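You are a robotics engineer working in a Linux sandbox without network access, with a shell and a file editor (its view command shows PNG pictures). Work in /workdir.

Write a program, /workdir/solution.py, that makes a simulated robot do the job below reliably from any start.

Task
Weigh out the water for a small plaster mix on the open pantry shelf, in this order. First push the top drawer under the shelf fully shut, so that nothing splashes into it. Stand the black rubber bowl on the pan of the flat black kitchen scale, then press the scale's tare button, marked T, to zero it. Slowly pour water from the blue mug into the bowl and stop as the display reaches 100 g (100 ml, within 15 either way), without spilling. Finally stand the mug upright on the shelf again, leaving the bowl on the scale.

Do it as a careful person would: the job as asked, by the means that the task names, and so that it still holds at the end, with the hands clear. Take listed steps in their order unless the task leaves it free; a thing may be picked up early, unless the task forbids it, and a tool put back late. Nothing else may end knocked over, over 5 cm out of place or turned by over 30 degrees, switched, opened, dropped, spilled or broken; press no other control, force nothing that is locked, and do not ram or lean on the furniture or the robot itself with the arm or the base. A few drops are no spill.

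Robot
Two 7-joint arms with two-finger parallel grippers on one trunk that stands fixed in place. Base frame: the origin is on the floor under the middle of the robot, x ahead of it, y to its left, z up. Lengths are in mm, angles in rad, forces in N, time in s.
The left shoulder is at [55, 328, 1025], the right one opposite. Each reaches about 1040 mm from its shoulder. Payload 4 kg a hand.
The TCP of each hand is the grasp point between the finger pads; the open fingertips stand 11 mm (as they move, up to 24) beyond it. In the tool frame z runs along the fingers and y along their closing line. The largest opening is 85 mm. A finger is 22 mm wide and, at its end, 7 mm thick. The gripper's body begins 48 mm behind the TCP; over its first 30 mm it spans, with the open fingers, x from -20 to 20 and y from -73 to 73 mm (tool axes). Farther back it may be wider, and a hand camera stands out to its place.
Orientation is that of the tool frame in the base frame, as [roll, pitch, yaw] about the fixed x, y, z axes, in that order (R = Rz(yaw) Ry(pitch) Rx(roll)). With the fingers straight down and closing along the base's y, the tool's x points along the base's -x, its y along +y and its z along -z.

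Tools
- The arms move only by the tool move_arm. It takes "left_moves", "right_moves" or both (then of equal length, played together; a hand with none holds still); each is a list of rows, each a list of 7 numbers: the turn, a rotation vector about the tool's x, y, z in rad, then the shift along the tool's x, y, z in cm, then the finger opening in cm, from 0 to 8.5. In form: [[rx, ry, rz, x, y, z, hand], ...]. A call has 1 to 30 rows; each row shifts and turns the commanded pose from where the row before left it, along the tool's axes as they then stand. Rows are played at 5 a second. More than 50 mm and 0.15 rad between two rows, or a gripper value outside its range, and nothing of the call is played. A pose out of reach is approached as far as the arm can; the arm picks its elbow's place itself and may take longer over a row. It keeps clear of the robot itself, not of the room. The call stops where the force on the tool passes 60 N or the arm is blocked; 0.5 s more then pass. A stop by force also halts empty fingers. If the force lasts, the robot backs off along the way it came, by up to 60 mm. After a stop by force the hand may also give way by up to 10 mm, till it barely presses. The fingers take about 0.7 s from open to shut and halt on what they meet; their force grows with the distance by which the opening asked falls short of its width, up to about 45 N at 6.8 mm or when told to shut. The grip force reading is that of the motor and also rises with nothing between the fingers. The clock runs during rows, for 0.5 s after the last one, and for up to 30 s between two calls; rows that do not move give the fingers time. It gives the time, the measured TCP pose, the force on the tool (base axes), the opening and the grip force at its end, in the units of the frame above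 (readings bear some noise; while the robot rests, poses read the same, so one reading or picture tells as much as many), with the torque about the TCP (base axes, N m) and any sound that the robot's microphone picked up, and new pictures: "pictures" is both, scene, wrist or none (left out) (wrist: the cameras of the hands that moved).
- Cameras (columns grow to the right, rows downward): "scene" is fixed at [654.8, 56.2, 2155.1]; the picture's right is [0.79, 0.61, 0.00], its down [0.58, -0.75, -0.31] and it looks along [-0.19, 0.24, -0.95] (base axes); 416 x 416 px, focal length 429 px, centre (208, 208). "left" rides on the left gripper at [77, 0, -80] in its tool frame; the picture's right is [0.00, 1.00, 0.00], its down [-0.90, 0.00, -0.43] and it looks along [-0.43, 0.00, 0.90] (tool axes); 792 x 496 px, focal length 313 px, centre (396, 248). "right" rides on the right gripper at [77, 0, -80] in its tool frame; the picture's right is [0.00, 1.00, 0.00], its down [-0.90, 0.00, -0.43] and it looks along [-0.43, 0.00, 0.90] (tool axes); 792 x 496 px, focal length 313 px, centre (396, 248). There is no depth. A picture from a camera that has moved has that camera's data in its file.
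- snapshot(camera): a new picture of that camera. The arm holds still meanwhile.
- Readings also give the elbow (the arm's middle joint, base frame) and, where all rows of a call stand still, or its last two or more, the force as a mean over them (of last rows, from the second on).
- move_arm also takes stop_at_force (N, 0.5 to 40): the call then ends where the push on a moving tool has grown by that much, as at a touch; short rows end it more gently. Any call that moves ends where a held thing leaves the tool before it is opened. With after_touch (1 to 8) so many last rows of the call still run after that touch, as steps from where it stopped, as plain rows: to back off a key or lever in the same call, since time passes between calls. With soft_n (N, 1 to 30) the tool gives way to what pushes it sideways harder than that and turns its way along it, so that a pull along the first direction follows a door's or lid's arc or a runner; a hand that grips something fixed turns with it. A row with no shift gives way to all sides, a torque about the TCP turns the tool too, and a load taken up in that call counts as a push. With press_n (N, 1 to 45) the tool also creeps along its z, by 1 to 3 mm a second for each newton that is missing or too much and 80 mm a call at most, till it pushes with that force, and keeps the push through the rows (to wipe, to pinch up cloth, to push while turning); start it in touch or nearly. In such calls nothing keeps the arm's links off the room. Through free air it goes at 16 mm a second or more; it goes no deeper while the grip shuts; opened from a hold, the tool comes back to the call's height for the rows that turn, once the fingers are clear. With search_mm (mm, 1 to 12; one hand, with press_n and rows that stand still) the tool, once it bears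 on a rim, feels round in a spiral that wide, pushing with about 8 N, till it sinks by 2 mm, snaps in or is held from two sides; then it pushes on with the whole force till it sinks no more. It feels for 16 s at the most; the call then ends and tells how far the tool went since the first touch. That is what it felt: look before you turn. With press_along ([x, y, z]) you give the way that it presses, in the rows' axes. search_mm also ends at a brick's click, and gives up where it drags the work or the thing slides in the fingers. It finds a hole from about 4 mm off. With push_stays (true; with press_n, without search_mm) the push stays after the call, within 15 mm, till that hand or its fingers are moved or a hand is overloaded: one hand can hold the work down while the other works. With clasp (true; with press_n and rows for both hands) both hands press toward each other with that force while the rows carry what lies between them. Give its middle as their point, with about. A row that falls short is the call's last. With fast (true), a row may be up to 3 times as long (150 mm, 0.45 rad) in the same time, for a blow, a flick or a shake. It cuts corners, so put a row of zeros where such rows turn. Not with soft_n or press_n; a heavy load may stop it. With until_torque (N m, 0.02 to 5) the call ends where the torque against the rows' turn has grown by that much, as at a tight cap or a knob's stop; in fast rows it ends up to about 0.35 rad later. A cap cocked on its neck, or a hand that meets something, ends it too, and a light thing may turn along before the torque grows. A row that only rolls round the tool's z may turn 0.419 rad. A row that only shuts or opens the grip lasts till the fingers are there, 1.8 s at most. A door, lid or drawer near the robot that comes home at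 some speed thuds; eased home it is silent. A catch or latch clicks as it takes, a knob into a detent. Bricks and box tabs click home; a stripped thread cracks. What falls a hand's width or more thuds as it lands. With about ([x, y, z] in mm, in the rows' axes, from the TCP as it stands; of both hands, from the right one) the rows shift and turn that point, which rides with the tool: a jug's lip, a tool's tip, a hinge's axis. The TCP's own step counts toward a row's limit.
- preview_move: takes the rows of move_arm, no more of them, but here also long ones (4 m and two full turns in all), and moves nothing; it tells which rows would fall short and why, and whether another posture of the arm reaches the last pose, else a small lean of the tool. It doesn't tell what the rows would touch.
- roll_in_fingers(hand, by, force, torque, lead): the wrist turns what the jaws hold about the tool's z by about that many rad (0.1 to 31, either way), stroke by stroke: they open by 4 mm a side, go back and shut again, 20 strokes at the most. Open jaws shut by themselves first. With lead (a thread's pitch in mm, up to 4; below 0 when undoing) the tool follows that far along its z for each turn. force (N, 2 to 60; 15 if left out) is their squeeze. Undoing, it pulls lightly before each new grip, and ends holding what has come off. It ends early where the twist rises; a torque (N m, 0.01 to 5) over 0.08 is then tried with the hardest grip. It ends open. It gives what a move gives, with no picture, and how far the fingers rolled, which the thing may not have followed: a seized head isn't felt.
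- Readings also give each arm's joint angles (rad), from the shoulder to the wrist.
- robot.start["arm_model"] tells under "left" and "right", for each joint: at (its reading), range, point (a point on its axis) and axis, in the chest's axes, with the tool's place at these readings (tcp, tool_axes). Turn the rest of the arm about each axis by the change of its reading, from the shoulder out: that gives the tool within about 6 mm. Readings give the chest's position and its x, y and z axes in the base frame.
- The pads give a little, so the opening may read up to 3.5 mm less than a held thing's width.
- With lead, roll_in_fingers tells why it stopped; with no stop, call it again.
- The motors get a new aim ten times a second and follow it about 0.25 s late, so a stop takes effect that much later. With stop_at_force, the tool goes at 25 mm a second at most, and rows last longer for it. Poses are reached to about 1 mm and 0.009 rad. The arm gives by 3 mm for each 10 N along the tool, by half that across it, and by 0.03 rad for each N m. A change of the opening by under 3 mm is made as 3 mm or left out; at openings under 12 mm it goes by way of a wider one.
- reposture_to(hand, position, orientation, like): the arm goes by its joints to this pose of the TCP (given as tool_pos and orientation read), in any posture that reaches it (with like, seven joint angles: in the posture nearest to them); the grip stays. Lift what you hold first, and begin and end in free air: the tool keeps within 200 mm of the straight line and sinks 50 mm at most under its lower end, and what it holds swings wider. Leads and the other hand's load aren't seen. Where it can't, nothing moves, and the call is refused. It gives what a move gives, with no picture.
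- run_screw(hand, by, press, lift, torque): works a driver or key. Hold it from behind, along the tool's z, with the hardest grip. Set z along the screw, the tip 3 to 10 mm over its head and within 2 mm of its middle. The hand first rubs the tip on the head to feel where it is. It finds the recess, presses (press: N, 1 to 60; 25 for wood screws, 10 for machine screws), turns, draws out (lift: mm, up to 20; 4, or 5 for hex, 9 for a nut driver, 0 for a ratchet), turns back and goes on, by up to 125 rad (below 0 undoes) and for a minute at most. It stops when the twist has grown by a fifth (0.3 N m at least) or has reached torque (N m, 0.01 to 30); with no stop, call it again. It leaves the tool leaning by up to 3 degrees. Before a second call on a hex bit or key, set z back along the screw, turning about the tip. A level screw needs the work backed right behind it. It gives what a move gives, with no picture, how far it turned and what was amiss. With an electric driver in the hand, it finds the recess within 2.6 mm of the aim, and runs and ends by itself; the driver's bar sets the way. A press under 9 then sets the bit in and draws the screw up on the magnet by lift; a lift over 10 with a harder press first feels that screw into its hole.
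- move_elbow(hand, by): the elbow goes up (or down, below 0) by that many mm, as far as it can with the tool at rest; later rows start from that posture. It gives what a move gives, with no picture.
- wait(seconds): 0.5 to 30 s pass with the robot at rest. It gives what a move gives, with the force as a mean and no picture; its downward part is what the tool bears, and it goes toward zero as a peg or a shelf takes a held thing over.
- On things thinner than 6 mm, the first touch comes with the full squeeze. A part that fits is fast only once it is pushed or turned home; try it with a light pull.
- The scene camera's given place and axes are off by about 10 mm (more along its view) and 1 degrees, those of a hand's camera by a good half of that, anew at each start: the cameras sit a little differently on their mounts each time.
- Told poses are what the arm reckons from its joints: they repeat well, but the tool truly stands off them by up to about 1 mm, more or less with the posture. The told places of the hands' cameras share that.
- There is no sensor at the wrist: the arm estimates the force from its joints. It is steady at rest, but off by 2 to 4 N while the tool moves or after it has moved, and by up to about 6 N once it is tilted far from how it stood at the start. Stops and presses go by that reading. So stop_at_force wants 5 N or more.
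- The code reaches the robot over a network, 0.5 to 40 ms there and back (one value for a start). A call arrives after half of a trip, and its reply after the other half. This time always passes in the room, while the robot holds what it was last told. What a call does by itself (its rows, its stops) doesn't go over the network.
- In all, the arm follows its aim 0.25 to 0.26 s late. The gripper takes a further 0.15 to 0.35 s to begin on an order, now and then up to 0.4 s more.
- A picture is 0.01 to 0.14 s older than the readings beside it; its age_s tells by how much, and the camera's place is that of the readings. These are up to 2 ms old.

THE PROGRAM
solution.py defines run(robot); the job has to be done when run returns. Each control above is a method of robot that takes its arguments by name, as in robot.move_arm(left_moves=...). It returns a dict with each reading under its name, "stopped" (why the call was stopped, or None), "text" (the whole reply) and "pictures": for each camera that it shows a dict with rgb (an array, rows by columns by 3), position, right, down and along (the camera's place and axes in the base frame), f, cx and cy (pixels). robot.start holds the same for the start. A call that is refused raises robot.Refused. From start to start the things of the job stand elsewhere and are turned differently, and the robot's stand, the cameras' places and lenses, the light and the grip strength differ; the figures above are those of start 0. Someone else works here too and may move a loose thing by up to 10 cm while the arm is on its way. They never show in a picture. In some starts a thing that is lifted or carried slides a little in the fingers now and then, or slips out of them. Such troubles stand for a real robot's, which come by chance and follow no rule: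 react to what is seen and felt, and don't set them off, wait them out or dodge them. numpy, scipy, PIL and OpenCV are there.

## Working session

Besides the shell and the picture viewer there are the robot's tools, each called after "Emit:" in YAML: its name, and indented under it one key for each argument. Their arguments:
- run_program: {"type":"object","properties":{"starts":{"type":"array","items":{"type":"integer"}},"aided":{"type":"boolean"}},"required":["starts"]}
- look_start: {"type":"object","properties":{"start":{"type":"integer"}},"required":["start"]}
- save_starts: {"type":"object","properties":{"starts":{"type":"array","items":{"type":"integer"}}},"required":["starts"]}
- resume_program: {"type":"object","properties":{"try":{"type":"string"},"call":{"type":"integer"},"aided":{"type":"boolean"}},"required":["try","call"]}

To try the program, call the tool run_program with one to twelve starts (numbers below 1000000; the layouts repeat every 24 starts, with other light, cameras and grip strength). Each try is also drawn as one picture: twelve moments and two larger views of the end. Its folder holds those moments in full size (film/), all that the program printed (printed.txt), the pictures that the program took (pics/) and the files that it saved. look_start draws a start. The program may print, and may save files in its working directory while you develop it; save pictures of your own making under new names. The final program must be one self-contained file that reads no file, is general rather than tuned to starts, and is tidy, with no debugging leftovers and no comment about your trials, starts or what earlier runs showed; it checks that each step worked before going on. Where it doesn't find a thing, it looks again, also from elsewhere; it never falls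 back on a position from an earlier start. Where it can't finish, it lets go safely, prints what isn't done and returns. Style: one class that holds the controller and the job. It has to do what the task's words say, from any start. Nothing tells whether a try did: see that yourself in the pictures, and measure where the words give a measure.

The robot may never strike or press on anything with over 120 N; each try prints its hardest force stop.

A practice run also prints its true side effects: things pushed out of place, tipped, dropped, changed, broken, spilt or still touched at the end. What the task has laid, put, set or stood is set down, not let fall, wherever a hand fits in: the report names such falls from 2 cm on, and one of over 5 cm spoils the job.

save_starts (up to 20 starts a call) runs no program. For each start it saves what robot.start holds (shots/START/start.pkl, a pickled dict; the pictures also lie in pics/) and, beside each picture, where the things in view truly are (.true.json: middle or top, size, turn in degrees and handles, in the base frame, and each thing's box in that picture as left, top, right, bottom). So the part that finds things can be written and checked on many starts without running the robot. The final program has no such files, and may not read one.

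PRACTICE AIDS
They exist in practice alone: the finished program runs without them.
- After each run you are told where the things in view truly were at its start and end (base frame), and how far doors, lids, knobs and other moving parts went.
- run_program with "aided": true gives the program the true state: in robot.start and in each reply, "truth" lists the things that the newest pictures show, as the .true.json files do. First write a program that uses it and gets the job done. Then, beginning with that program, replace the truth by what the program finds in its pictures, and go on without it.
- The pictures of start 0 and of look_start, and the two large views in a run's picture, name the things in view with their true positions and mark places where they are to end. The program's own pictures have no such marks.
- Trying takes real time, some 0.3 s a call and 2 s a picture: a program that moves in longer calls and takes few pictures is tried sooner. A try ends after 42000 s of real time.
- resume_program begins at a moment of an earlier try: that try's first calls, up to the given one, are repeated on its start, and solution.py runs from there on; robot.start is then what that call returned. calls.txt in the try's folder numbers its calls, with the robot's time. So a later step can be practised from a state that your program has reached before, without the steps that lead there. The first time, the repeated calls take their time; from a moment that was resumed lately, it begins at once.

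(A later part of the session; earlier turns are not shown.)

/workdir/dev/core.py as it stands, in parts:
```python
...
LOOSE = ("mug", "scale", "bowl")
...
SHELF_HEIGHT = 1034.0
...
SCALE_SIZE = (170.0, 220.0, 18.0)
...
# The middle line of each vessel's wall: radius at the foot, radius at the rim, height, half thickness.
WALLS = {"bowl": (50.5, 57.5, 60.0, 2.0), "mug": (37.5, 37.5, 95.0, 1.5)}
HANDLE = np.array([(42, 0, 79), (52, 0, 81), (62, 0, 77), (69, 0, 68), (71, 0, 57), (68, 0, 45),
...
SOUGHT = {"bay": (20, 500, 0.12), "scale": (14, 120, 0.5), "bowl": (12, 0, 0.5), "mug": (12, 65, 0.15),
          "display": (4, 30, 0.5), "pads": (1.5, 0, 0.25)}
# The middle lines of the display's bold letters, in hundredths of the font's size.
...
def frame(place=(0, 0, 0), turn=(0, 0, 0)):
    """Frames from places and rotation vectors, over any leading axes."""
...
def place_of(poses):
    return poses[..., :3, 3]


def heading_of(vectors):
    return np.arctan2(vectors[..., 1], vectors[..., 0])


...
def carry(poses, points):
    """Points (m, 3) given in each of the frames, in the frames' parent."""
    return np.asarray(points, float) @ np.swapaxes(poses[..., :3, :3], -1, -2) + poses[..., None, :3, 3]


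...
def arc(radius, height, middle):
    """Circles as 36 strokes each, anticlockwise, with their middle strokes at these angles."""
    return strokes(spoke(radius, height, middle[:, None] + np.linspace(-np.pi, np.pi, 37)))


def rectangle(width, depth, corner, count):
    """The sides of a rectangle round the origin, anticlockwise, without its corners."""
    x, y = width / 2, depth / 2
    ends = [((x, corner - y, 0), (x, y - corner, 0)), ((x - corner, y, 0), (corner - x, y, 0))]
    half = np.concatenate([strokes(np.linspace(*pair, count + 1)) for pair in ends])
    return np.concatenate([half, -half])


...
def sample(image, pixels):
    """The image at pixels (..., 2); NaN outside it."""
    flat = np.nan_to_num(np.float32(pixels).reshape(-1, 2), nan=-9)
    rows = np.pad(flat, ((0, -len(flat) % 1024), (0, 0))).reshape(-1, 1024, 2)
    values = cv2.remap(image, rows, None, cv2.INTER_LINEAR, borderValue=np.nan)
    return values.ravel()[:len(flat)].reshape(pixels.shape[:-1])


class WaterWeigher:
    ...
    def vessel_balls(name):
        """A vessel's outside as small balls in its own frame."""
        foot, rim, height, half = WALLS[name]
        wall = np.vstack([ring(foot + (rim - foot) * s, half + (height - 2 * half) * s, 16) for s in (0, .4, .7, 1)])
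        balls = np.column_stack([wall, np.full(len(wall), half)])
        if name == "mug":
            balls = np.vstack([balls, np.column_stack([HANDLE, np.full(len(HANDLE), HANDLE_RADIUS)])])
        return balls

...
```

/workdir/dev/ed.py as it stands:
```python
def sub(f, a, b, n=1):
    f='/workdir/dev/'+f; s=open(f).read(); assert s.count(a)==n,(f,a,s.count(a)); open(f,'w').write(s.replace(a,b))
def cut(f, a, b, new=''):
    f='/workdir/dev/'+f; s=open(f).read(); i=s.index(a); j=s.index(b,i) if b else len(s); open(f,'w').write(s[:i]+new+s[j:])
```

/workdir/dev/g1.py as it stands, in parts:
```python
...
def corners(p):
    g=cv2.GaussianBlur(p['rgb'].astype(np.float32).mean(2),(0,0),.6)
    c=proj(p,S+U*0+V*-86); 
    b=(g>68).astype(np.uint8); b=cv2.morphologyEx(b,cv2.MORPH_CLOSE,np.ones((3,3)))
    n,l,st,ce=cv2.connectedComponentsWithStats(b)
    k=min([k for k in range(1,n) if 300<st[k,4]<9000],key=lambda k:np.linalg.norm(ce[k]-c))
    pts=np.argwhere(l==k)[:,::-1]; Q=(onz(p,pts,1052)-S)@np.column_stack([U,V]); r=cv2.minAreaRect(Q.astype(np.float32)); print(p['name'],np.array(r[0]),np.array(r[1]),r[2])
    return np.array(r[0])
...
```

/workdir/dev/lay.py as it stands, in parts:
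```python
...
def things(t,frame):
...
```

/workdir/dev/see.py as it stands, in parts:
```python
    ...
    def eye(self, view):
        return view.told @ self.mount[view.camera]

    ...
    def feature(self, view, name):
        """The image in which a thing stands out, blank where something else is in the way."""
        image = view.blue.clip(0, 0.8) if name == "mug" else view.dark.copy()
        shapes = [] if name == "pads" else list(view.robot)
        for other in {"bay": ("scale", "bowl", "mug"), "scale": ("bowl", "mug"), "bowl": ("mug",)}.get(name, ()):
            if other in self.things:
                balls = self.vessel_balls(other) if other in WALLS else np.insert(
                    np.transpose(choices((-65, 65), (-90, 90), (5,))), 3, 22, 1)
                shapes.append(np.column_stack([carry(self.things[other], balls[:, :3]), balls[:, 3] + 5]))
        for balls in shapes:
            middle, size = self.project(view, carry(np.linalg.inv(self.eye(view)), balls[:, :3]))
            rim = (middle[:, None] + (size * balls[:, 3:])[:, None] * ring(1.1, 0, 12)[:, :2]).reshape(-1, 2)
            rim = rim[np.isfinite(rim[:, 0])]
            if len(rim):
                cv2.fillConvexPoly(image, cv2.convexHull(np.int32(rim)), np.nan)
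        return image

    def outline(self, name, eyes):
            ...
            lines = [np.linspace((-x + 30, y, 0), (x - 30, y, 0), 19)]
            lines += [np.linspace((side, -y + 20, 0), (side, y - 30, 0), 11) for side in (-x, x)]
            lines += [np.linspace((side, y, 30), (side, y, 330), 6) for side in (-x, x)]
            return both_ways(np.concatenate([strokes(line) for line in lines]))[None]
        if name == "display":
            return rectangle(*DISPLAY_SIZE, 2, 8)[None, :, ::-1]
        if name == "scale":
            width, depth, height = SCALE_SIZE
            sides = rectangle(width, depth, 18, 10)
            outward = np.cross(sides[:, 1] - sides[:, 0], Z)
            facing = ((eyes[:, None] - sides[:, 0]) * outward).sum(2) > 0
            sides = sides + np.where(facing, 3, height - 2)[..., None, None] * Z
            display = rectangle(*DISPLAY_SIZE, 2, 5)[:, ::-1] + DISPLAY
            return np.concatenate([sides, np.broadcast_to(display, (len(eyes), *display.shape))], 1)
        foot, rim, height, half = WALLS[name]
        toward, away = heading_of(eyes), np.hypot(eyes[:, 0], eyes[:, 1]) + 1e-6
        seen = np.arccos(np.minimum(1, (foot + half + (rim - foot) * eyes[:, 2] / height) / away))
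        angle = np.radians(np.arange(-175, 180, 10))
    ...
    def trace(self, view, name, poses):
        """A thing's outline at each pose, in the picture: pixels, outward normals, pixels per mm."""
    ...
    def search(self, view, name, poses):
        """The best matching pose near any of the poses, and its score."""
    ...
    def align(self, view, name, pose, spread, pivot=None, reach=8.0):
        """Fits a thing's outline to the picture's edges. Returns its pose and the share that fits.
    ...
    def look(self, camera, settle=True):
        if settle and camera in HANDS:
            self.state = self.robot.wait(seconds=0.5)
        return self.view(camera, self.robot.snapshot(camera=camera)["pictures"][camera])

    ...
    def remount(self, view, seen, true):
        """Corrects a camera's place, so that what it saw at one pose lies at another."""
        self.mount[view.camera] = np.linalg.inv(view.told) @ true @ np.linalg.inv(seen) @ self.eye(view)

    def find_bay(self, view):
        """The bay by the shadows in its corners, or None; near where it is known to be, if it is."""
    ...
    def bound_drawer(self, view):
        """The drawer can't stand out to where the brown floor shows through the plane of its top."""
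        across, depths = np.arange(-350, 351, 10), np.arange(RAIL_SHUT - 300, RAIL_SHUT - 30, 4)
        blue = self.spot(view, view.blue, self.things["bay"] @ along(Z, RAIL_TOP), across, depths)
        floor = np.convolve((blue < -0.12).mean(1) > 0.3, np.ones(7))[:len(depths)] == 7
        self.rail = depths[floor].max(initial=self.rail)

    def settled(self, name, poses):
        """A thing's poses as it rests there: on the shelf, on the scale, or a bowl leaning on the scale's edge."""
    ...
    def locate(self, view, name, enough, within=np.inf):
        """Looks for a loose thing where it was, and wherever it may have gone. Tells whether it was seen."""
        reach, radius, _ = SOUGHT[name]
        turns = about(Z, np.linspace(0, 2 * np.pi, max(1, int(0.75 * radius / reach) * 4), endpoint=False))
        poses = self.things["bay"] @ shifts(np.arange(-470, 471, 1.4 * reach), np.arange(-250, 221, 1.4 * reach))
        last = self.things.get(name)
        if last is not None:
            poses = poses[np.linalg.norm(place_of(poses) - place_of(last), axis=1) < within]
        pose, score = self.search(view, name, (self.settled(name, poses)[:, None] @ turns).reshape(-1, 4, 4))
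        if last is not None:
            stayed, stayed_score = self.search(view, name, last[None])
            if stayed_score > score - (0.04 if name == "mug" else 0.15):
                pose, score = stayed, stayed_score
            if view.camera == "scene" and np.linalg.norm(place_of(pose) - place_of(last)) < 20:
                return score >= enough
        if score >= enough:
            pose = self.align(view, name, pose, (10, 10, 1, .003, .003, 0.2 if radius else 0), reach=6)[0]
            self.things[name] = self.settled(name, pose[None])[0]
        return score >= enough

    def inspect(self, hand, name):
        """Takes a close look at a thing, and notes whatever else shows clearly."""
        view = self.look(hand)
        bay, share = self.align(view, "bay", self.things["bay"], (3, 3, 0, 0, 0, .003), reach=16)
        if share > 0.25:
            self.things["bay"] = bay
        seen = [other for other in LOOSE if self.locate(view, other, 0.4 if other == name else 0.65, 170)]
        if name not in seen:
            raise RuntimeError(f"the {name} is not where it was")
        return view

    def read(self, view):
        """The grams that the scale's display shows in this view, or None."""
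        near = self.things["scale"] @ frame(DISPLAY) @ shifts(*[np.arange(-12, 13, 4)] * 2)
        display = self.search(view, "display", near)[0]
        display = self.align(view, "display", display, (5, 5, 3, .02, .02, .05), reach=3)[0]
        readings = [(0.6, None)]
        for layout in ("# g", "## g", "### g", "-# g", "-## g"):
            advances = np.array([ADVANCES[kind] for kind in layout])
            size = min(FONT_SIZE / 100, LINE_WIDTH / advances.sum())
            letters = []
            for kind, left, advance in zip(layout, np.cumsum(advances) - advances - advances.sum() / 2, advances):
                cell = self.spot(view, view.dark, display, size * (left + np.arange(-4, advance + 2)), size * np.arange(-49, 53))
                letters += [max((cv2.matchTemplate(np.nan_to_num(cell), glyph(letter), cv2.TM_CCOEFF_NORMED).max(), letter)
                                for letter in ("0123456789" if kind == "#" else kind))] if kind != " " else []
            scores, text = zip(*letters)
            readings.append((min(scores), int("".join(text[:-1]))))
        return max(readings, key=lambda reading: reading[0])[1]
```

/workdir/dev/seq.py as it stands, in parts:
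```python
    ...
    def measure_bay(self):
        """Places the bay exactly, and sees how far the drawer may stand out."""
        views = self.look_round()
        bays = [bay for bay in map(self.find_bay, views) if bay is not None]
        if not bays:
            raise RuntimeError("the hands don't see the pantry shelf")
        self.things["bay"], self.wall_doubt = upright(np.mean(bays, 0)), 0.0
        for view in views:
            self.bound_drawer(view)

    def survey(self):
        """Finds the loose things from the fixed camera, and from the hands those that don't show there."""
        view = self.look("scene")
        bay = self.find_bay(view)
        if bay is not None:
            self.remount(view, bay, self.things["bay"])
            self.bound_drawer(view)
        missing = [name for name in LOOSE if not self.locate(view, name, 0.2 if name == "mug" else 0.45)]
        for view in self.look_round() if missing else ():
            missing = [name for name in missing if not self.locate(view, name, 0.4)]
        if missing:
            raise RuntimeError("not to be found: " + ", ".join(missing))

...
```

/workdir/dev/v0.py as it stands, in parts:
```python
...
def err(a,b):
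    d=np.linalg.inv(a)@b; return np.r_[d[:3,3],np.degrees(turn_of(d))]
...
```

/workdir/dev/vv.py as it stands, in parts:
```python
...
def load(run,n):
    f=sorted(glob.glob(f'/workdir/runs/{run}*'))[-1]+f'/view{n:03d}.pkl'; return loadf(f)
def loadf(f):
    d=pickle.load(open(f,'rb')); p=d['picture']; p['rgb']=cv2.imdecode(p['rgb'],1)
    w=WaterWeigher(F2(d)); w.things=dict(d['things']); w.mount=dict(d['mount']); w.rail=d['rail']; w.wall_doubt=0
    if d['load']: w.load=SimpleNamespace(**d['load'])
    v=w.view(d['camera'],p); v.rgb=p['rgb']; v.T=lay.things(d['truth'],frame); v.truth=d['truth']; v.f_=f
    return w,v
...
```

View /workdir/dev/m.png

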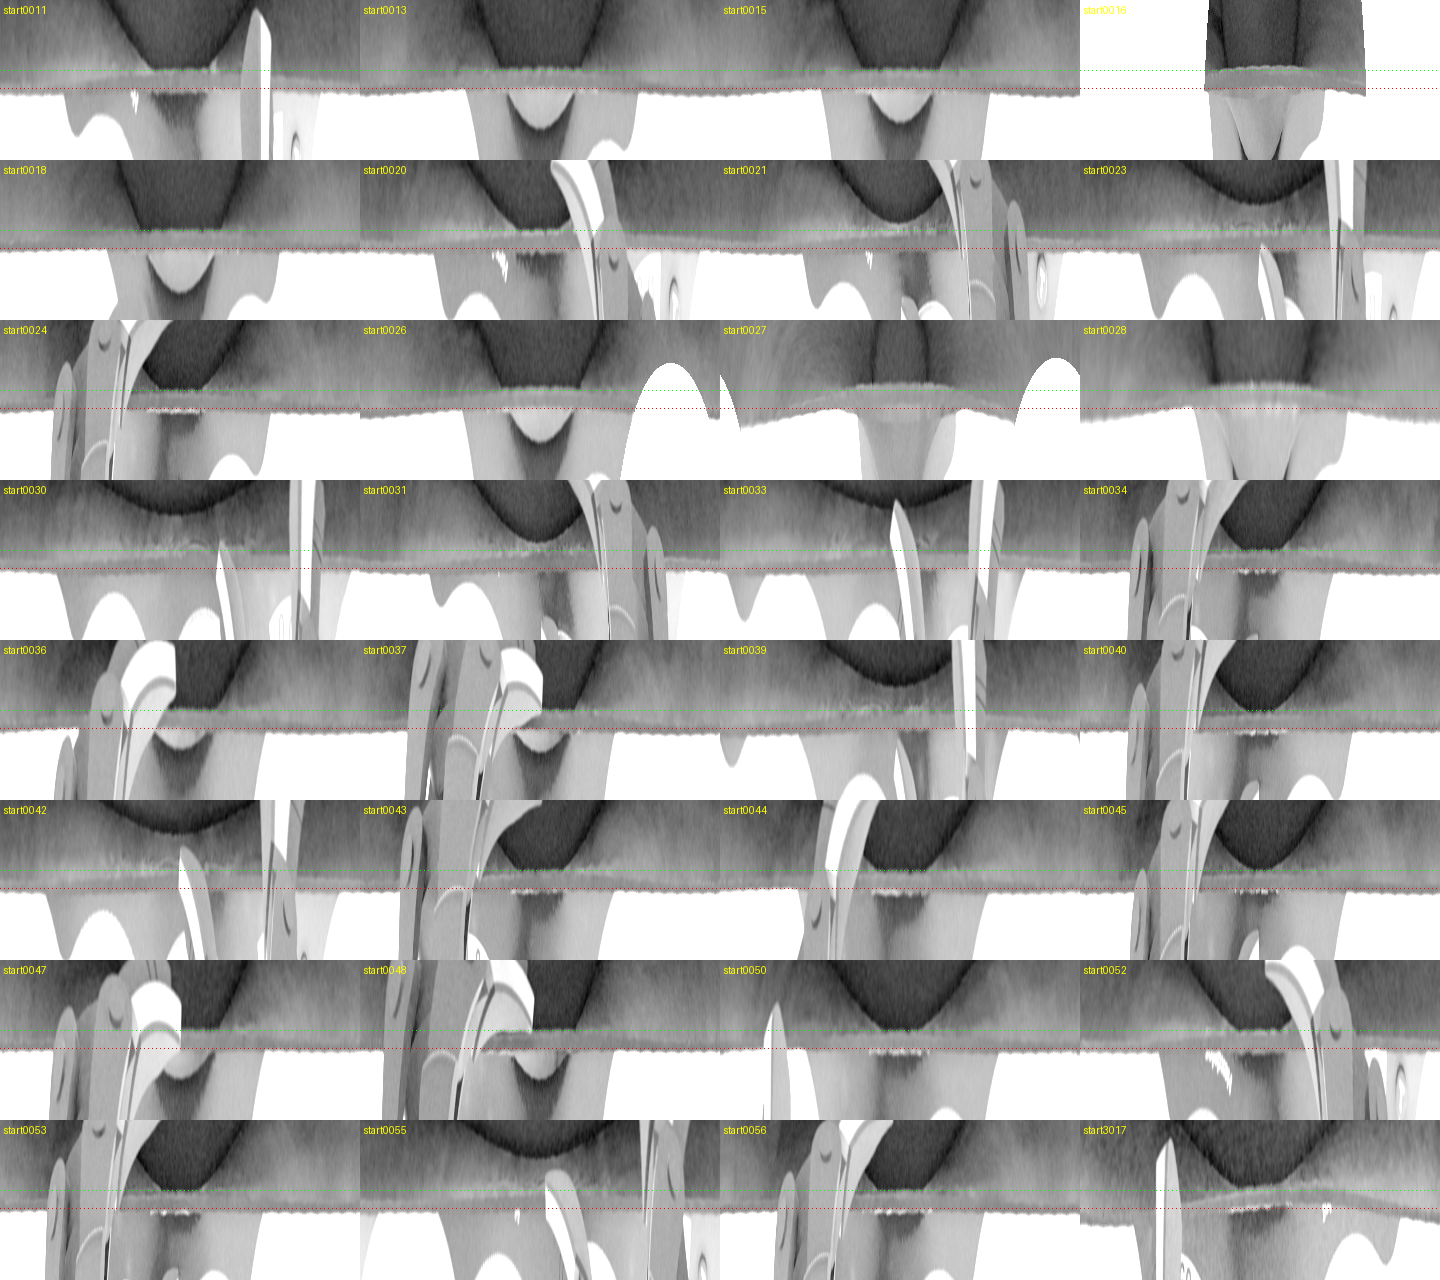

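```bash
cd /workdir; python3 - <<'E'
exec(open('/workdir/dev/ed.py').read())
sub('core.py','"bowl": (50.5, 57.5, 60.0, 2.0)','"bowl": (51.0, 59.5, 60.0, 2.5)')
sub('core.py','''"display": (4, 30, 0.5), "pads": (1.5, 0, 0.25)}''','''"rim": (12, 0, 0.25), "display": (4, 30, 0.5), "pads": (1.5, 0, 0.25)}''')
sub('see.py','''            sides = rectangle(width, depth, 18, 10)
''','''            corners = arc(14, 0, np.zeros(1))[0, 1::3]
            corners += np.sign(corners.mean(1, keepdims=True)) * (width / 2 - 14, depth / 2 - 14, 0)
            sides = np.concatenate([rectangle(width, depth, 14, 10), corners])
''')
sub('see.py','''        foot, rim, height, half = WALLS[name]
        toward, away = heading_of(eyes), np.hypot(eyes[:, 0], eyes[:, 1]) + 1e-6
''','''        foot, rim, height, half = WALLS.get(name, WALLS["bowl"])
        toward, away = heading_of(eyes), np.hypot(eyes[:, 0], eyes[:, 1]) + 1e-6
        if name == "rim":
            return np.concatenate([arc(rim + half, height - 1, toward), arc(rim - half, height, toward)[:, 12:-12]], 1)
''')
sub('see.py','''"scale": ("bowl", "mug"), "bowl": ("mug",)}''','''"scale": ("bowl", "mug"), "bowl": ("mug",), "rim": ("mug",)}''')
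E
cat > dev/b2.py <<'E'
exec(open('/workdir/dev/vv.py').read())
fs=[f for r in ('012_start0','012_start3','012_start15') for f in sorted(glob.glob(f'/workdir/runs/{r}/view*.pkl'))]
rng=np.random.default_rng(0)
for f in fs:
    w,v=loadf(f)
    if 'bowl' not in v.T or 'bay' not in w.things or w.load and w.load.name=='bowl': continue
    B=v.T['bowl']; eye=carry(np.linalg.inv(B),[place_of(w.eye(v))])[0]
    if v.camera=='scene' and 'bowl' not in w.things: continue
    out=f"{f.split('/')[-2][4:]}:{v.f_[-7:-4]} {v.camera[0]} z{B[2,3]:.0f} d{np.linalg.norm(eye):.0f}"
    for name in ('bowl','rim'):
        P=B@frame(np.r_[rng.normal(size=2)*4,0])
        p,s=w.search(v,name,P[None])
        m=w.trace(v,name,p[None])[0]; shown=np.isfinite(sample(w.feature(v,name),m)).sum()/np.isfinite(w.trace(v,name,p[None])[3].sum((2,3))).sum()
        q,sh=w.align(v,name,p,(10,10,1,.003,.003,0),reach=6)
        out+=f" | {name} s{s:.2f} shown{shown:.2f} {place_of(p)[:2]-place_of(B)[:2]} -> {place_of(q)[:2]-place_of(B)[:2]} q{sh:.2f}"
    if shown>.1: print(out)
E
python3 dev/b2.py 2>&1 | cut -c1-170
```

```text
start0:005 r z1034 d650 | bowl s0.91 shown1.00 [ 2.6 -2.8] -> [-2.3 -0.5] q0.84 | rim s1.00 shown1.00 [10.   0.8] -> [ 0.2 -0.3] q0.69
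start0:007 s z1034 d1138 | bowl s1.00 shown1.00 [7.4 5.1] -> [12.6  4.6] q0.94 | rim s1.00 shown1.00 [7.7 3.1] -> [12.4  4.6] q0.71
start0:008 l z1034 d268 | bowl s0.82 shown0.82 [-0.4  2.2] -> [0.3 1.2] q0.76 | rim s0.77 shown0.77 [-1.9  6. ] -> [0.3 1.2] q0.65
start0:009 l z1034 d208 | bowl s0.78 shown0.78 [2.6 4.7] -> [0.3 1.3] q0.75 | rim s0.73 shown0.75 [-3.1  4.2] -> [0.2 1.3] q0.62
start0:011 l z1052 d251 | bowl s0.79 shown0.89 [0.7 7.3] -> [0.1 0.9] q0.68 | rim s0.90 shown0.92 [1.5 7.4] -> [-0.   0.9] q0.69
start0:012 s z1052 d1163 | bowl s0.79 shown1.00 [10.9 13.5] -> [ 8.6 13.3] q0.52 | rim s0.94 shown1.00 [10.2  6.5] -> [12.7  7.1] q0.52
start0:013 l z1052 d260 | bowl s0.84 shown1.00 [ 1.1 -0.9] -> [-0.2 -1.1] q0.76 | rim s1.00 shown1.00 [3.2 6.3] -> [-0.2 -1. ] q0.98
start0:014 s z1052 d1162 | bowl s0.77 shown1.00 [12.5 12.4] -> [ 9.5 13.2] q0.48 | rim s0.96 shown1.00 [14.  11.6] -> [13.6  7.4] q0.52
start0:015 l z1052 d252 | bowl s0.85 shown1.00 [-0.8  1.3] -> [ 0.2 -1.4] q0.82 | rim s1.00 shown1.00 [0.2 6. ] -> [ 0.2 -1.3] q0.94
start0:016 l z1052 d190 | bowl s0.43 shown0.67 [-0.3 -2.9] -> [-0.6 -1.7] q0.29 | rim s0.54 shown0.54 [-7.8  4.3] -> [-4.3  4.1] q0.23
start0:017 s z1052 d1161 | bowl s0.72 shown1.00 [14.2 11.9] -> [10.4 13.6] q0.53 | rim s0.97 shown1.00 [11.8 13.8] -> [14.4  7.8] q0.52
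start0:018 l z1052 d261 | bowl s0.80 shown1.00 [ 2.5 -2. ] -> [-0.5 -1.6] q0.78 | rim s0.96 shown1.00 [4.5 4.1] -> [-0.5 -1.4] q1.00
start0:019 s z1052 d1160 | bowl s0.78 shown1.00 [13.1 12.8] -> [11.4 13. ] q0.47 | rim s0.87 shown1.00 [ 8.  11.8] -> [15.1  7.9] q0.56
start0:020 l z1052 d248 | bowl s0.69 shown0.81 [7.7 5.7] -> [0.7 0.4] q0.44 | rim s0.74 shown0.83 [-17.9   6.3] -> [-23.4   5.1] q0.29
start0:021 l z1052 d207 | bowl s0.67 shown0.78 [ 5.5 -2.9] -> [ 1.3 -0.7] q0.33 | rim s0.75 shown0.79 [ 5.7 -2. ] -> [ 1.6 -1. ] q0.42
start0:022 s z1052 d1159 | bowl s0.72 shown1.00 [14.5 12.1] -> [12.8 13.6] q0.48 | rim s0.99 shown1.00 [13.5 14.2] -> [16.6  8.2] q0.56
start0:023 l z1052 d240 | bowl s0.65 shown0.86 [ 5.5 -2.8] -> [0.5 0.6] q0.56 | rim s0.76 shown0.88 [ 6.2 -2. ] -> [ 3.6 -3.5] q0.48
start0:024 l z1052 d210 | bowl s0.73 shown0.78 [-0.2  1.7] -> [1.6 3. ] q0.37 | rim s0.75 shown0.79 [0. 2.] -> [ 0.4 -0.7] q0.67
start0:025 s z1052 d1159 | bowl s0.73 shown1.00 [10.5 13.9] -> [12.4 13.7] q0.48 | rim s0.95 shown1.00 [13.3 15.1] -> [16.5  8.3] q0.56
start0:026 l z1052 d252 | bowl s0.70 shown0.84 [-0.4  0.5] -> [-0.2 -0.9] q0.61 | rim s0.83 shown0.85 [-3.3  5.8] -> [0.2 6.1] q0.48
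start0:027 l z1052 d209 | bowl s0.68 shown0.88 [ 0.9 -0.4] -> [-0.7 -2. ] q0.48 | rim s0.77 shown0.85 [-0.6  2.1] -> [-0.9 -2.4] q0.67
start0:028 l z1052 d292 | bowl s0.75 shown1.00 [1.2 2.6] -> [-0.4 -1.4] q0.65 | rim s1.00 shown1.00 [3.6 7.4] -> [-0.4 -1.5] q0.96
start0:029 s z1052 d1158 | bowl s0.51 shown1.00 [5.5 4.3] -> [13.8 14.3] q0.50 | rim s0.91 shown1.00 [14.1 14.3] -> [18.2  8.6] q0.56
start0:030 l z1052 d240 | bowl s0.71 shown0.83 [ 3.6 -4.1] -> [0.9 0.7] q0.53 | rim s0.79 shown0.88 [ 3.6 -4.5] -> [1.1 0.6] q0.54
start0:031 l z1052 d207 | bowl s0.76 shown0.78 [ 6.2 -2. ] -> [ 9.3 -1.2] q0.25 | rim s0.77 shown0.79 [ 5.3 -3. ] -> [1.2 0.2] q0.48
start0:032 s z1052 d1158 | bowl s0.51 shown1.00 [16.6  2. ] -> [20.2 14.3] q0.52 | rim s0.69 shown1.00 [10.3  3.6] -> [25.2  8. ] q0.58
start0:033 l z1052 d237 | bowl s0.73 shown0.81 [ 4.1 -3.2] -> [0.5 0.8] q0.69 | rim s0.78 shown0.81 [ 4.9 -1.4] -> [0.9 0.8] q0.50
start0:034 l z1052 d210 | bowl s0.75 shown0.78 [-1.4  5.5] -> [0.7 0.9] q0.53 | rim s0.75 shown0.79 [2.8 1.2] -> [ 0.8 -0.3] q0.67
start0:035 s z1052 d1158 | bowl s0.67 shown1.00 [18.8 13.1] -> [20.5 14.3] q0.50 | rim s0.84 shown1.00 [16.5 11.9] -> [25.7  7.9] q0.58
start0:036 l z1052 d257 | bowl s0.58 shown0.69 [-7.  -2.6] -> [ 0.9 -0.2] q0.52 | rim s0.70 shown0.79 [ 13.4 -18.8] -> [ 14.7 -17.7] q0.23
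start0:037 l z1052 d220 | bowl s0.54 shown0.66 [5.5 2.9] -> [ 0.8 -0.4] q0.45 | rim s0.63 shown0.75 [  0.3 -12.1] -> [  0.1 -12.1] q0.23
start0:038 s z1052 d1157 | bowl s0.50 shown1.00 [10.9  0.1] -> [20.  10.4] q0.45 | rim s0.66 shown1.00 [ 9.  -0.2] -> [23.7  3.5] q0.40
start0:039 l z1052 d241 | bowl s0.79 shown0.89 [7.4 1.1] -> [1.5 0.7] q0.50 | rim s0.83 shown0.88 [7.2 1.2] -> [5.2 1.9] q0.44
start0:040 l z1052 d209 | bowl s0.75 shown0.75 [-0.4  3.5] -> [ 0.4 -0.2] q0.58 | rim s0.79 shown0.79 [3.7 2. ] -> [ 0.1 -0.8] q0.62
start0:041 s z1052 d1157 | bowl s0.55 shown1.00 [14.5 14.8] -> [21.1 16.1] q0.45 | rim s0.80 shown1.00 [14.6  7.5] -> [26.9  8.6] q0.50
start0:042 l z1052 d238 | bowl s0.64 shown0.78 [ 5.5 -2.6] -> [0.6 0.3] q0.53 | rim s0.70 shown0.77 [ 5.5 -1.6] -> [1.4 0.2] q0.42
start0:043 l z1052 d212 | bowl s0.69 shown0.78 [-2.   5.5] -> [ 0.6 -0.5] q0.68 | rim s0.76 shown0.77 [4.8 2.1] -> [ 0.6 -0.6] q0.67
start0:044 l z1052 d250 | bowl s0.74 shown0.80 [-2.1  5.2] -> [ 1.  -0.7] q0.68 | rim s0.77 shown0.81 [ 4.2 -1.2] -> [ 1.  -0.7] q0.65
start0:045 l z1052 d208 | bowl s0.76 shown0.78 [0.1 4.3] -> [0.6 3.1] q0.44 | rim s0.79 shown0.79 [2.5 3.5] -> [ 0.4 -0.3] q0.69
start0:046 s z1052 d1158 | bowl s0.54 shown1.00 [15.2  3. ] -> [20.7 13.8] q0.50 | rim s0.70 shown1.00 [11.   3.3] -> [24.1  4.4] q0.40
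start0:047 l z1052 d261 | bowl s0.52 shown0.66 [ 0.  -9.1] -> [ 0.5 -0.6] q0.48 | rim s0.61 shown0.75 [ -4.4 -19.1] -> [ -5.9 -20.3] q0.25
start0:048 l z1052 d220 | bowl s0.53 shown0.70 [-2.4 -3.6] -> [ 0.6 -0.7] q0.43 | rim s0.60 shown0.79 [  1.2 -10. ] -> [ 3.5 -6.1] q0.27
start0:050 l z1052 d249 | bowl s0.85 shown0.92 [0.7 3.3] -> [ 0.5 -0.7] q0.78 | rim s0.93 shown0.94 [-0.5  2.3] -> [ 0.4 -1. ] q0.79
start0:051 s z1052 d1156 | bowl s0.42 shown1.00 [ 7.2 -0.1] -> [21.2 12.8] q0.52 | rim s0.58 shown1.00 [ 5.4 -4. ] -> [24.9  4.7] q0.56
start0:052 l z1052 d250 | bowl s0.63 shown0.75 [-14.   6.] -> [-21.9   6.3] q0.22 | rim s0.67 shown0.81 [ 8.5 12.3] -> [11.6 10.6] q0.23
start0:053 l z1052 d209 | bowl s0.75 shown0.76 [-3.5  3.9] -> [ 0.5 -0.7] q0.72 | rim s0.79 shown0.79 [4.1 2.5] -> [ 0.5 -1. ] q0.65
start0:054 s z1052 d1157 | bowl s0.53 shown1.00 [14.5  4.1] -> [23.2 16.3] q0.53 | rim s0.56 shown1.00 [  5.4 -18.4] -> [ -5.  -22.3] q0.23
start0:055 l z1052 d238 | bowl s0.59 shown0.75 [10.3  7.1] -> [10.8  5.6] q0.17 | rim s0.67 shown0.73 [ 4.9 -2.4] -> [ 0.2 -0.9] q0.35
start0:056 l z1052 d211 | bowl s0.71 shown0.76 [-2.1  2.4] -> [ 0.5 -0.8] q0.76 | rim s0.76 shown0.77 [ 5.2 -0.7] -> [ 0.5 -0.6] q0.71
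start3:004 l z1034 d734 | bowl s0.99 shown1.00 [ 3.3 -1.3] -> [-1.2  0.2] q0.88 | rim s1.00 shown1.00 [  6.7 -10.2] -> [ 2.7 -5. ] q0.48
start3:005 r z1034 d664 | bowl s1.00 shown1.00 [-2.8  5.2] -> [-6.5  7.3] q0.83 | rim s1.00 shown1.00 [-6.5  2.1] -> [-5.8  6.7] q0.75
start3:007 s z1034 d1219 | bowl s0.99 shown1.00 [-0.7 -4.7] -> [ 1.9 -0.3] q0.92 | rim s1.00 shown1.00 [ 1.8 -3.9] -> [ 2.2 -0.5] q0.73
start3:008 r z1034 d289 | bowl s0.84 shown0.84 [-1.3  6.5] -> [-2.5  2.8] q0.82 | rim s0.77 shown0.77 [-0.8  5.3] -> [-2.5  2.8] q0.73
start3:009 r z1034 d229 | bowl s0.75 shown0.75 [-6. -1.] -> [-2.5  1.5] q0.75 | rim s0.77 shown0.79 [-4.7  5. ] -> [-2.5  1.5] q0.65
start3:010 s z1034 d1151 | bowl s1.00 shown1.00 [2.6 5.1] -> [ 2.5 -0.4] q0.92 | rim s1.00 shown1.00 [ 6.3 -4.5] -> [ 2.4 -0.5] q0.71
start3:011 r z1034 d281 | bowl s0.83 shown0.83 [-0.2  2.5] -> [-3.3  1.3] q0.81 | rim s0.83 shown0.83 [-0.7  5.4] -> [-3.1  1.2] q0.71
start3:012 r z1034 d228 | bowl s0.78 shown0.78 [1.2 0.2] -> [-3.1  1. ] q0.78 | rim s0.79 shown0.79 [-4.1  1.2] -> [-3.1  1. ] q0.65
start3:013 s z1034 d1140 | bowl s1.00 shown1.00 [3.7 3.3] -> [ 6.4 -0.7] q0.88 | rim s1.00 shown1.00 [ 3.9 -6.5] -> [ 6.7 -0.2] q0.69
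start3:014 r z1034 d282 | bowl s0.83 shown0.83 [-2.9 -0.9] -> [-1.7  1.2] q0.81 | rim s0.83 shown0.85 [-2.2 -2.8] -> [-1.7  1.2] q0.75
start3:015 r z1034 d229 | bowl s0.78 shown0.78 [ 1.  -0.1] -> [-1.6 -0. ] q0.72 | rim s0.79 shown0.79 [ 2.3 -0.8] -> [-1.6  0. ] q0.67
start3:017 r z1052 d268 | bowl s0.86 shown0.90 [1.  8.1] -> [-0.9  5.7] q0.55 | rim s0.92 shown0.92 [0.3 8.9] -> [-0.5  5.2] q0.50
start3:018 s z1052 d1079 | bowl s0.54 shown1.00 [11.8 -9.1] -> [10.2 -4.2] q0.46 | rim s0.84 shown1.00 [-2.3 -4.9] -> [ 8.9 -2.3] q0.46
start3:019 r z1052 d266 | bowl s0.61 shown0.73 [5.5 3.6] -> [6.3 5.3] q0.34 | rim s0.77 shown0.81 [-5.7  1.6] -> [-3.  -0.5] q0.73
start3:020 r z1052 d185 | bowl s0.47 shown0.57 [ -6.9 -12.5] -> [ -2.2 -11.7] q0.23 | rim s0.60 shown0.60 [-2.1  7.6] -> [-2.7  2.8] q0.40
start3:021 r z1052 d265 | bowl s0.62 shown0.75 [4.3 5.4] -> [6.8 4.5] q0.18 | rim s0.76 shown0.77 [2.9 0.4] -> [0.8 3.7] q0.38
start3:022 s z1052 d1078 | bowl s0.65 shown1.00 [13.1 13.3] -> [10.2 -2.6] q0.43 | rim s0.87 shown1.00 [-1.3 -3.8] -> [ 9.9 -1.6] q0.54
start3:025 r z1052 d283 | bowl s0.38 shown0.66 [-4.6 -4.2] -> [-0.7 -2.9] q0.31 | rim s0.55 shown0.58 [-3.3 -4.5] -> [-0.1 -2.4] q0.52
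start3:028 r z1052 d283 | bowl s0.39 shown0.68 [-4.4 -6. ] -> [-1.  -2.9] q0.26 | rim s0.56 shown0.56 [ 0.1 -5.7] -> [-0.4 -2.5] q0.54
start3:031 s z1052 d1078 | bowl s0.68 shown1.00 [18.  15.7] -> [23.2 17.6] q0.34 | rim s0.85 shown1.00 [ 0.4 -1.9] -> [9.7 0.9] q0.50
start15:004 l z1034 d741 | bowl s1.00 shown1.00 [-5.   8.8] -> [-3.6  6.3] q0.86 | rim s1.00 shown1.00 [-5.3  0.4] -> [-3.5  5.9] q0.73
start15:005 r z1034 d698 | bowl s1.00 shown1.00 [ 1.4 -2.6] -> [-1.4  4. ] q0.91 | rim s1.00 shown1.00 [ 0.7 -4.9] -> [-0.8  2.7] q0.73
start15:007 s z1034 d1347 | bowl s0.98 shown1.00 [-4.  -5.7] -> [-1.8  0.2] q0.92 | rim s1.00 shown1.00 [-4.8 -6.4] -> [-1.2  0.3] q0.75
start15:008 r z1034 d277 | bowl s0.86 shown0.88 [-0.2 -1.2] -> [-0.9  3.2] q0.85 | rim s0.81 shown0.81 [3.5 5.6] -> [-0.9  3.6] q0.77
start15:009 r z1034 d214 | bowl s0.78 shown0.81 [ 0.3 -1. ] -> [-2.   1.6] q0.78 | rim s0.79 shown0.81 [-1.3 -1.7] -> [-1.9  1.6] q0.67
start15:011 r z1052 d255 | bowl s0.86 shown0.89 [ 2.6 -0.5] -> [2.2 2. ] q0.56 | rim s0.92 shown0.94 [-2.5 -2.6] -> [-0.7  1.3] q0.62
start15:012 s z1052 d1242 | bowl s0.66 shown1.00 [-2.8 -7.2] -> [-1.1 -0.2] q0.45 | rim s1.00 shown1.00 [-1.8 -7.8] -> [-0.6 -0.9] q0.56
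start15:013 r z1052 d270 | bowl s0.77 shown1.00 [-6.4  0.3] -> [-3.2  2.3] q0.65 | rim s0.83 shown0.90 [2.7 1.7] -> [-2.9  2.2] q0.83
start15:014 r z1052 d188 | bowl s0.54 shown0.59 [-5.9  2.8] -> [-3.5  2.3] q0.35 | rim s0.58 shown0.58 [0.  0.4] -> [-3.4  2.2] q0.44
start15:015 r z1052 d269 | bowl s0.77 shown0.96 [-4.2  2.7] -> [-3.3  2.4] q0.63 | rim s0.83 shown0.88 [2.9 1.1] -> [-3.1  2.3] q0.83
start15:016 s z1052 d1243 | bowl s0.68 shown1.00 [ 0.1 -9.9] -> [ 2.4 -2.9] q0.47 | rim s1.00 shown1.00 [-2.6 -7.3] -> [ 2.4 -3.2] q0.58
start15:017 r z1052 d320 | bowl s0.56 shown0.87 [2.  3.6] -> [-0.3  4.8] q0.48 | rim s0.79 shown0.79 [-0.1 -5. ] -> [-0.1  4.6] q0.60
start15:018 r z1052 d288 | bowl s0.42 shown0.65 [1.4 0.7] -> [0.2 4.9] q0.29 | rim s0.56 shown0.56 [-1.4 -6.2] -> [-3.7 -2. ] q0.35
start15:019 l z1052 d511 | bowl s0.74 shown1.00 [-4.4  6.9] -> [-0.5  1.7] q0.67 | rim s0.96 shown1.00 [-0.8 -9.2] -> [-0.8  2.5] q0.71
start15:020 r z1052 d327 | bowl s0.33 shown0.35 [-2.6  0.7] -> [0.3 2. ] q0.27 | rim s0.35 shown0.35 [-3.4 -1.5] -> [0.3 1.9] q0.29
start15:022 l z1052 d511 | bowl s0.42 shown0.70 [-4.9 12.2] -> [-0.5  3.1] q0.27 | rim s0.37 shown0.58 [-4.5 11.6] -> [-1.4  6.7] q0.23
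start15:024 r z1052 d325 | bowl s0.32 shown0.35 [ 0.8 -1.3] -> [0.3 2.1] q0.25 | rim s0.35 shown0.35 [ 0.9 -4.3] -> [0.4 2.1] q0.27
start15:025 s z1052 d1245 | bowl s0.65 shown1.00 [ -0.2 -10.7] -> [ 1.7 -3.5] q0.45 | rim s1.00 shown1.00 [ -0.4 -12.6] -> [ 1.6 -3.9] q0.56
```

```bash
cd /workdir; for r in 012_start0 012_start3 012_start15; do echo $r; grep -E "^\[.*\]   bay 0" runs/$r/printed.txt | awk '{ $1=""; print }' | sed 's/.*bay//' | awk '$1>0.25' | tr '\n' ';'; echo; done; grep -E "scale (True|False)" runs/012_start15/printed.txt | cut -c1-150
```

```text
012_start0
 0.49 err [4.2 8. 0. ] 0.1deg;
012_start3
 0.29 err [-2.9 7.2 0. ] -0.6deg; 0.35 err [-1.5 3.2 0. ] -0.4deg;
012_start15
 0.31 err [-1.9 0.5 0. ] -0.1deg; 0.27 err [-1.9 0.3 0. ] -0.1deg; 0.3 err [-2.3 0.5 0. ] -0.0deg; 0.27 err [-2.8 0.8 0. ] -0.0deg; 0.43 err [-3.2 -1.7 0. ] -0.1deg;
[   63| 54.3]   v6 scene scale True (1.0,) q0.92 [ -0.8 102.4   0. ] err [ 0.5 -0.8  0. ] -0.0deg
[  111| 86.1]   v7 scene scale True (0.99, 0.99) qNone [ -0.8 102.4   0. ] err [ 0.5 -0.8  0. ] -0.0deg
[  121| 94.1]   v8 right scale False (0.37, 0.4) qNone  
[  129|100.3]   v9 right scale False (0.18, 0.17) qNone  
[  149|112.9]   v10 right scale False (0.25, 0.18) qNone  
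[  164|122.2]   v11 right scale True (0.65, 0.65) q0.68 [-1.5 97.8  0. ] err [-1.4 -1.8  0. ] 0.2deg
[  170|126.9]   v12 scene scale True (0.83, 0.83) qNone [-1.5 97.8  0. ] err [-1.4 -1.8  0. ] 0.2deg
[  180|134.6]   v13 right scale True (0.68, 0.68) q0.7 [-1.2 98.1  0. ] err [-1.2 -1.5  0. ] 0.1deg
[  189|141.0]   v14 right scale True (0.6, 0.61) q0.63 [-0.8 97.5  0. ] err [-0.8 -2.1  0. ] 0.1deg
[  203|150.6]   v15 right scale True (0.76, 0.75) q0.77 [-1.1 98.   0. ] err [-1.1 -1.6  0. ] 0.1deg
[  211|155.9]   v16 scene scale True (0.87, 0.87) qNone [-1.1 98.   0. ] err [-1.1 -1.6  0. ] 0.1deg
[  224|166.5]   v17 right scale False (0.25, 0.21) qNone  
[  231|171.6]   v18 right scale False (0.27, 0.18) qNone  
[  263|189.9]   v19 left scale True (0.64, 0.73) q0.52 [ 2.8 98.2  0. ] err [ 1.6 -3.4  0. ] -2.4deg
[  343|231.0]   v25 scene scale True (0.88, 0.88) qNone [ 2.8 98.2  0. ] err [ 1.6 -3.4  0. ] -2.4deg
```

```bash
cd /workdir; python3 - <<'E'
exec(open('/workdir/dev/ed.py').read())
cut('see.py','        pose, score = self.search(view, name, (self.settled(name, poses)','    def read(self','''        pose, score = self.search(view, name, (self.settled(name, poses)[:, None] @ turns).reshape(-1, 4, 4))
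        guesses = [pose]
        if last is not None:
            stayed, stayed_score = self.search(view, name, last[None])
            if stayed_score > score - (0.04 if name == "mug" else 0.35 if self.on_scale(last) else 0.15):
                guesses, score = [stayed, last], stayed_score
            if view.camera == "scene" and np.linalg.norm(place_of(guesses[0]) - place_of(last)) < 20:
                return score >= enough
        if score < enough:
            return False
        shape = "rim" if name == "bowl" and self.on_scale(guesses[0]) else name
        spread = (10, 10, 1, .003, .003, 0.2 if radius else 0)
        pose, share = max((self.align(view, shape, guess, spread, reach=6) for guess in guesses), key=lambda fit: fit[1])
        if len(guesses) == 1 or shape != "rim" or share > 0.4:
            self.things[name] = self.settled(name, pose[None])[0]
        return True

    @staticmethod
    def on_scale(pose):
        return pose[2, 3] > SHELF_HEIGHT + SCALE_SIZE[2] - 1

    def shown(self, view, name):
        """The share of a thing's outline that should be in view."""
        middles, _, _, lines = self.trace(view, name, self.things[name][None])
        return np.isfinite(sample(self.feature(view, name), middles)).sum() / np.isfinite(lines.sum((2, 3))).sum()

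    def inspect(self, hand, name):
        """Takes a close look at a thing, and notes whatever else shows clearly."""
        view = self.look(hand)
        bay, share = self.align(view, "bay", self.things["bay"], (3, 3, 0, 0, 0, .003), reach=16)
        if share > 0.25:
            self.things["bay"] = bay
        enough = np.clip(0.5 * self.shown(view, name), 0.13, 0.4)
        if name not in [other for other in LOOSE if self.locate(view, other, enough if other == name else 0.6, 170)]:
            raise RuntimeError(f"the {name} is not where it was")
        return view

''')
cut('seq.py','''        for view in views:
            self.bound_drawer(view)
''','        missing = [name for name in LOOSE','''        views.append(self.look("scene"))
        bay = self.find_bay(views[-1])
        if bay is not None:
            self.remount(views[-1], bay, self.things["bay"])
        for view in views:
            self.bound_drawer(view)

    def survey(self):
        """Finds the loose things from the fixed camera, and from the hands those that don't show there."""
        view = self.look("scene")
''')
E
cat > dev/b3.py <<'E'
exec(open('/workdir/dev/vv.py').read())
fs=[f for r in sys.argv[2:] for d in sorted(glob.glob(f'/workdir/runs/{r}*')) for f in sorted(glob.glob(d+'/view*.pkl'))]
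rng=np.random.default_rng(0); name=sys.argv[1]
for f in fs:
    w,v=loadf(f)
    if name not in v.T or name not in w.things or v.camera=='scene' or w.load and w.load.name==name: continue
    B=v.T[name]; w.things[name]=B@frame(np.r_[rng.normal(size=2)*4,0],(0,0,rng.normal()*.02))
    sh=w.shown(v,name)
    if sh<.1: continue
    log=[]; S=w.search; A=w.align
    w.search=lambda *a:(lambda r:(log.append(round(float(r[1]),2)),r)[1])(S(*a)); w.align=lambda *a,**k:(lambda r:(log.append('q%.2f'%r[1]),r)[1])(A(*a,**k))
    r=w.locate(v,name,np.clip(.5*sh,.13,.4),170); e=err(B,w.things[name])
    print(f"{f.split('/')[-2]}:{v.f_[-7:-4]} z{B[2,3]:.0f} d{np.linalg.norm(place_of(B)-place_of(w.eye(v))):.0f} shown {sh:.2f}",r,log,e[[0,1,5]], '<<<' if np.hypot(*e[:2])>5 or not r else '')
E
python3 dev/b3.py scale 012 > /tmp/a.txt & python3 dev/b3.py bowl 012 > /tmp/b.txt; wait; cat /tmp/a.txt; grep -c . /tmp/b.txt; grep '<<<' /tmp/b.txt
```

```text
012_start0:010 z1034 d210 shown 0.21 True [0.21, 0.21, 'q0.19', 'q0.15'] [-1.3 -0.6  0.1] 
012_start0:011 z1034 d270 shown 0.44 True [0.48, 0.48, 'q0.36', 'q0.38'] [ 2.3  0.2 -0.1] 
012_start0:013 z1034 d267 shown 0.24 True [0.26, 0.26, 'q0.22', 'q0.00'] [0.3 0.9 0.1] 
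012_start0:015 z1034 d261 shown 0.36 True [0.4, 0.39, 'q0.31', 'q0.29'] [0.1 1.  0.1] 
012_start0:016 z1034 d192 shown 0.25 True [0.25, 0.26, 'q0.18', 'q0.18'] [-0.  -0.7  0.1] 
012_start0:018 z1034 d267 shown 0.25 True [0.24, 0.25, 'q0.15', 'q0.19'] [ 0.3 -2.5  0.1] 
012_start0:020 z1034 d270 shown 0.35 True [0.32, 0.31, 'q0.22', 'q0.22'] [1.8 0.5 0.1] 
012_start0:021 z1034 d229 shown 0.38 True [0.38, 0.38, 'q0.31', 'q0.29'] [1.2 0.8 0.1] 
012_start0:023 z1034 d260 shown 0.38 True [0.39, 0.39, 'q0.26', 'q0.26'] [1.3 0.7 0.1] 
012_start0:024 z1034 d222 shown 0.38 True [0.38, 0.36, 'q0.26', 'q0.26'] [ 0.4  0.8 -0.1] 
012_start0:026 z1034 d260 shown 0.58 True [0.54, 0.56, 'q0.49', 'q0.47'] [-0.2  1.4  0. ] 
012_start0:027 z1034 d206 shown 0.43 True [0.45, 0.45, 'q0.39', 'q0.39'] [0.2 1.1 0.2] 
012_start0:028 z1034 d292 shown 0.67 True [0.66, 0.66, 'q0.44', 'q0.53'] [0.  1.3 0.2] 
012_start0:030 z1034 d260 shown 0.51 True [0.46, 0.46, 'q0.38', 'q0.38'] [ 1.   0.9 -0.1] 
012_start0:031 z1034 d227 shown 0.39 True [0.31, 0.31, 'q0.19', 'q0.21'] [1.2 0.8 0.1] 
012_start0:033 z1034 d255 shown 0.43 True [0.43, 0.43, 'q0.35', 'q0.35'] [ 0.8  1.2 -0.1] 
012_start0:034 z1034 d226 shown 0.38 True [0.37, 0.37, 'q0.35', 'q0.35'] [0.3 0.8 0.5] 
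012_start0:036 z1034 d269 shown 0.49 True [0.47, 0.48, 'q0.36', 'q0.36'] [ 1.7  1.5 -0.3] 
012_start0:037 z1034 d232 shown 0.33 True [0.36, 0.32, 'q0.32', 'q0.32'] [-0.4  0.9  1. ] 
012_start0:039 z1034 d256 shown 0.46 True [0.44, 0.44, 'q0.39', 'q0.39'] [ 0.6  1.6 -0.2] 
012_start0:040 z1034 d221 shown 0.39 True [0.34, 0.35, 'q0.26', 'q0.26'] [ 0.3  0.6 -0.1] 
012_start0:042 z1034 d257 shown 0.42 True [0.31, 0.31, 'q0.22', 'q0.26'] [0.2 1.  0.2] 
012_start0:043 z1034 d227 shown 0.36 True [0.33, 0.33, 'q0.31', 'q0.31'] [0.1 0.8 0.5] 
012_start0:044 z1034 d264 shown 0.43 True [0.47, 0.47, 'q0.40', 'q0.40'] [0.5 1.3 0.5] 
012_start0:045 z1034 d222 shown 0.44 True [0.39, 0.39, 'q0.36', 'q0.36'] [0.  1.  0.2] 
012_start0:047 z1034 d272 shown 0.46 True [0.43, 0.42, 'q0.32', 'q0.32'] [ 1.5  1.3 -0.3] 
012_start0:048 z1034 d232 shown 0.51 True [0.37, 0.37, 'q0.33', 'q0.33'] [-1.2  0.5  0.4] 
012_start0:049 z1034 d199 shown 0.28 True [0.27, 0.28, 'q0.18', 'q0.19'] [-0.1  2.  -0.2] 
012_start0:050 z1034 d262 shown 0.82 True [0.76, 0.76, 'q0.64', 'q0.64'] [0.5 1.1 0.2] 
012_start0:052 z1034 d271 shown 0.26 True [0.26, 0.26, 'q0.18', 'q0.18'] [ 1.6  0.4 -0. ] 
012_start0:053 z1034 d223 shown 0.38 True [0.36, 0.36, 'q0.33', 'q0.33'] [0.3 0.6 0. ] 
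012_start0:055 z1034 d260 shown 0.33 True [0.31, 0.31, 'q0.24', 'q0.24'] [1.2 0.5 0.2] 
012_start0:056 z1034 d224 shown 0.40 True [0.4, 0.42, 'q0.39', 'q0.39'] [0.1 0.8 0. ] 
012_start15:008 z1034 d296 shown 0.44 True [0.42, 0.42, 'q0.28', 'q0.28'] [-1.8 -1.9  0.2] 
012_start15:009 z1034 d353 shown 0.17 True [0.24, 0.18, 'q0.17', 'q0.17'] [-11.7  -2.5   0.4] <<<
012_start15:010 z1034 d211 shown 0.17 True [0.22, 0.15, 'q0.10', 'q0.10'] [-1.5 -2.6 -0. ] 
012_start15:011 z1034 d272 shown 0.71 True [0.64, 0.64, 'q0.54', 'q0.54'] [-1.5 -1.9  0.2] 
012_start15:013 z1034 d278 shown 0.68 True [0.65, 0.65, 'q0.58', 'q0.58'] [-1.2 -1.5  0.1] 
012_start15:014 z1034 d193 shown 0.57 True [0.56, 0.56, 'q0.51', 'q0.51'] [-0.8 -2.1  0. ] 
012_start15:015 z1034 d276 shown 0.76 True [0.75, 0.75, 'q0.64', 'q0.64'] [-1.1 -1.5  0.1] 
012_start15:017 z1034 d326 shown 0.26 True [0.23, 0.2, 'q0.17', 'q0.15'] [ 4.9 -2.   0.3] <<<
012_start15:018 z1034 d295 shown 0.18 True [0.2, 0.18, 'q0.12', 'q0.12'] [ 1.2 -2.7  0.2] 
012_start15:019 z1034 d501 shown 0.74 True [0.64, 0.67, 'q0.46', 'q0.46'] [ 2.  -3.2 -2.7] 
012_start15:020 z1034 d339 shown 0.18 True [0.15, 0.14, 'q0.08', 'q0.10'] [ 4.2 -2.6 -0. ] 
012_start15:022 z1034 d501 shown 0.81 True [0.72, 0.74, 'q0.49', 'q0.49'] [ 1.8 -2.4 -2.3] 
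012_start3:011 z1034 d316 shown 0.76 True [0.74, 0.74, 'q0.56', 'q0.57'] [-3.  -1.5  0. ] 
012_start3:012 z1034 d272 shown 0.40 True [0.4, 0.4, 'q0.31', 'q0.28'] [-1.3 -1.4 -0.5] 
012_start3:014 z1034 d370 shown 0.33 True [0.31, 0.31, 'q0.25', 'q0.26'] [-10.    0.9  -0.4] <<<
012_start3:015 z1034 d351 shown 0.29 True [0.27, 0.28, 'q0.22', 'q0.24'] [-2.3 -1.  -0.4] 
012_start3:016 z1034 d224 shown 0.26 True [0.26, 0.26, 'q0.18', 'q0.18'] [-2.2 -1.9 -0.5] 
012_start3:017 z1034 d284 shown 0.71 True [0.6, 0.59, 'q0.46', 'q0.46'] [-3.  -1.7 -0.5] 
012_start3:019 z1034 d277 shown 0.68 True [0.65, 0.64, 'q0.58', 'q0.58'] [-1.1 -1.6 -0.4] 
012_start3:020 z1034 d195 shown 0.47 True [0.5, 0.5, 'q0.40', 'q0.40'] [-0.6 -2.  -0.5] 
012_start3:021 z1034 d276 shown 0.76 True [0.76, 0.76, 'q0.64', 'q0.64'] [-1.6 -1.8 -0.4] 
012_start3:025 z1034 d285 shown 0.79 True [0.78, 0.78, 'q0.43', 'q0.39'] [-3.5  2.6 -0.1] 
012_start3:028 z1034 d285 shown 0.78 True [0.78, 0.78, 'q0.44', 'q0.43'] [-3.5  2.7 -0.1] 
57
012_start15:020 z1052 d327 shown 0.35 True [0.33, 0.33, 'q0.29', 'q0.19'] [-5.7  1.  -0.7] <<<
012_start15:022 z1052 d511 shown 0.59 True [0.55, 0.42, 'q0.23', 'q0.23'] [ 1.4  5.3 -0. ] <<<
012_start15:024 z1052 d325 shown 0.30 True [0.32, 0.32, 'q0.27', 'q0.15'] [-9.5  4.9  0.4] <<<
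012_start3:017 z1052 d268 shown 0.86 True [0.86, 0.85, 'q0.48', 'q0.40'] [-0.7  5.4 -0.3] <<<
012_start3:021 z1052 d265 shown 0.75 True [0.6, 0.62, 'q0.27', 'q0.31'] [6.6 3.7 1.2] <<<
```

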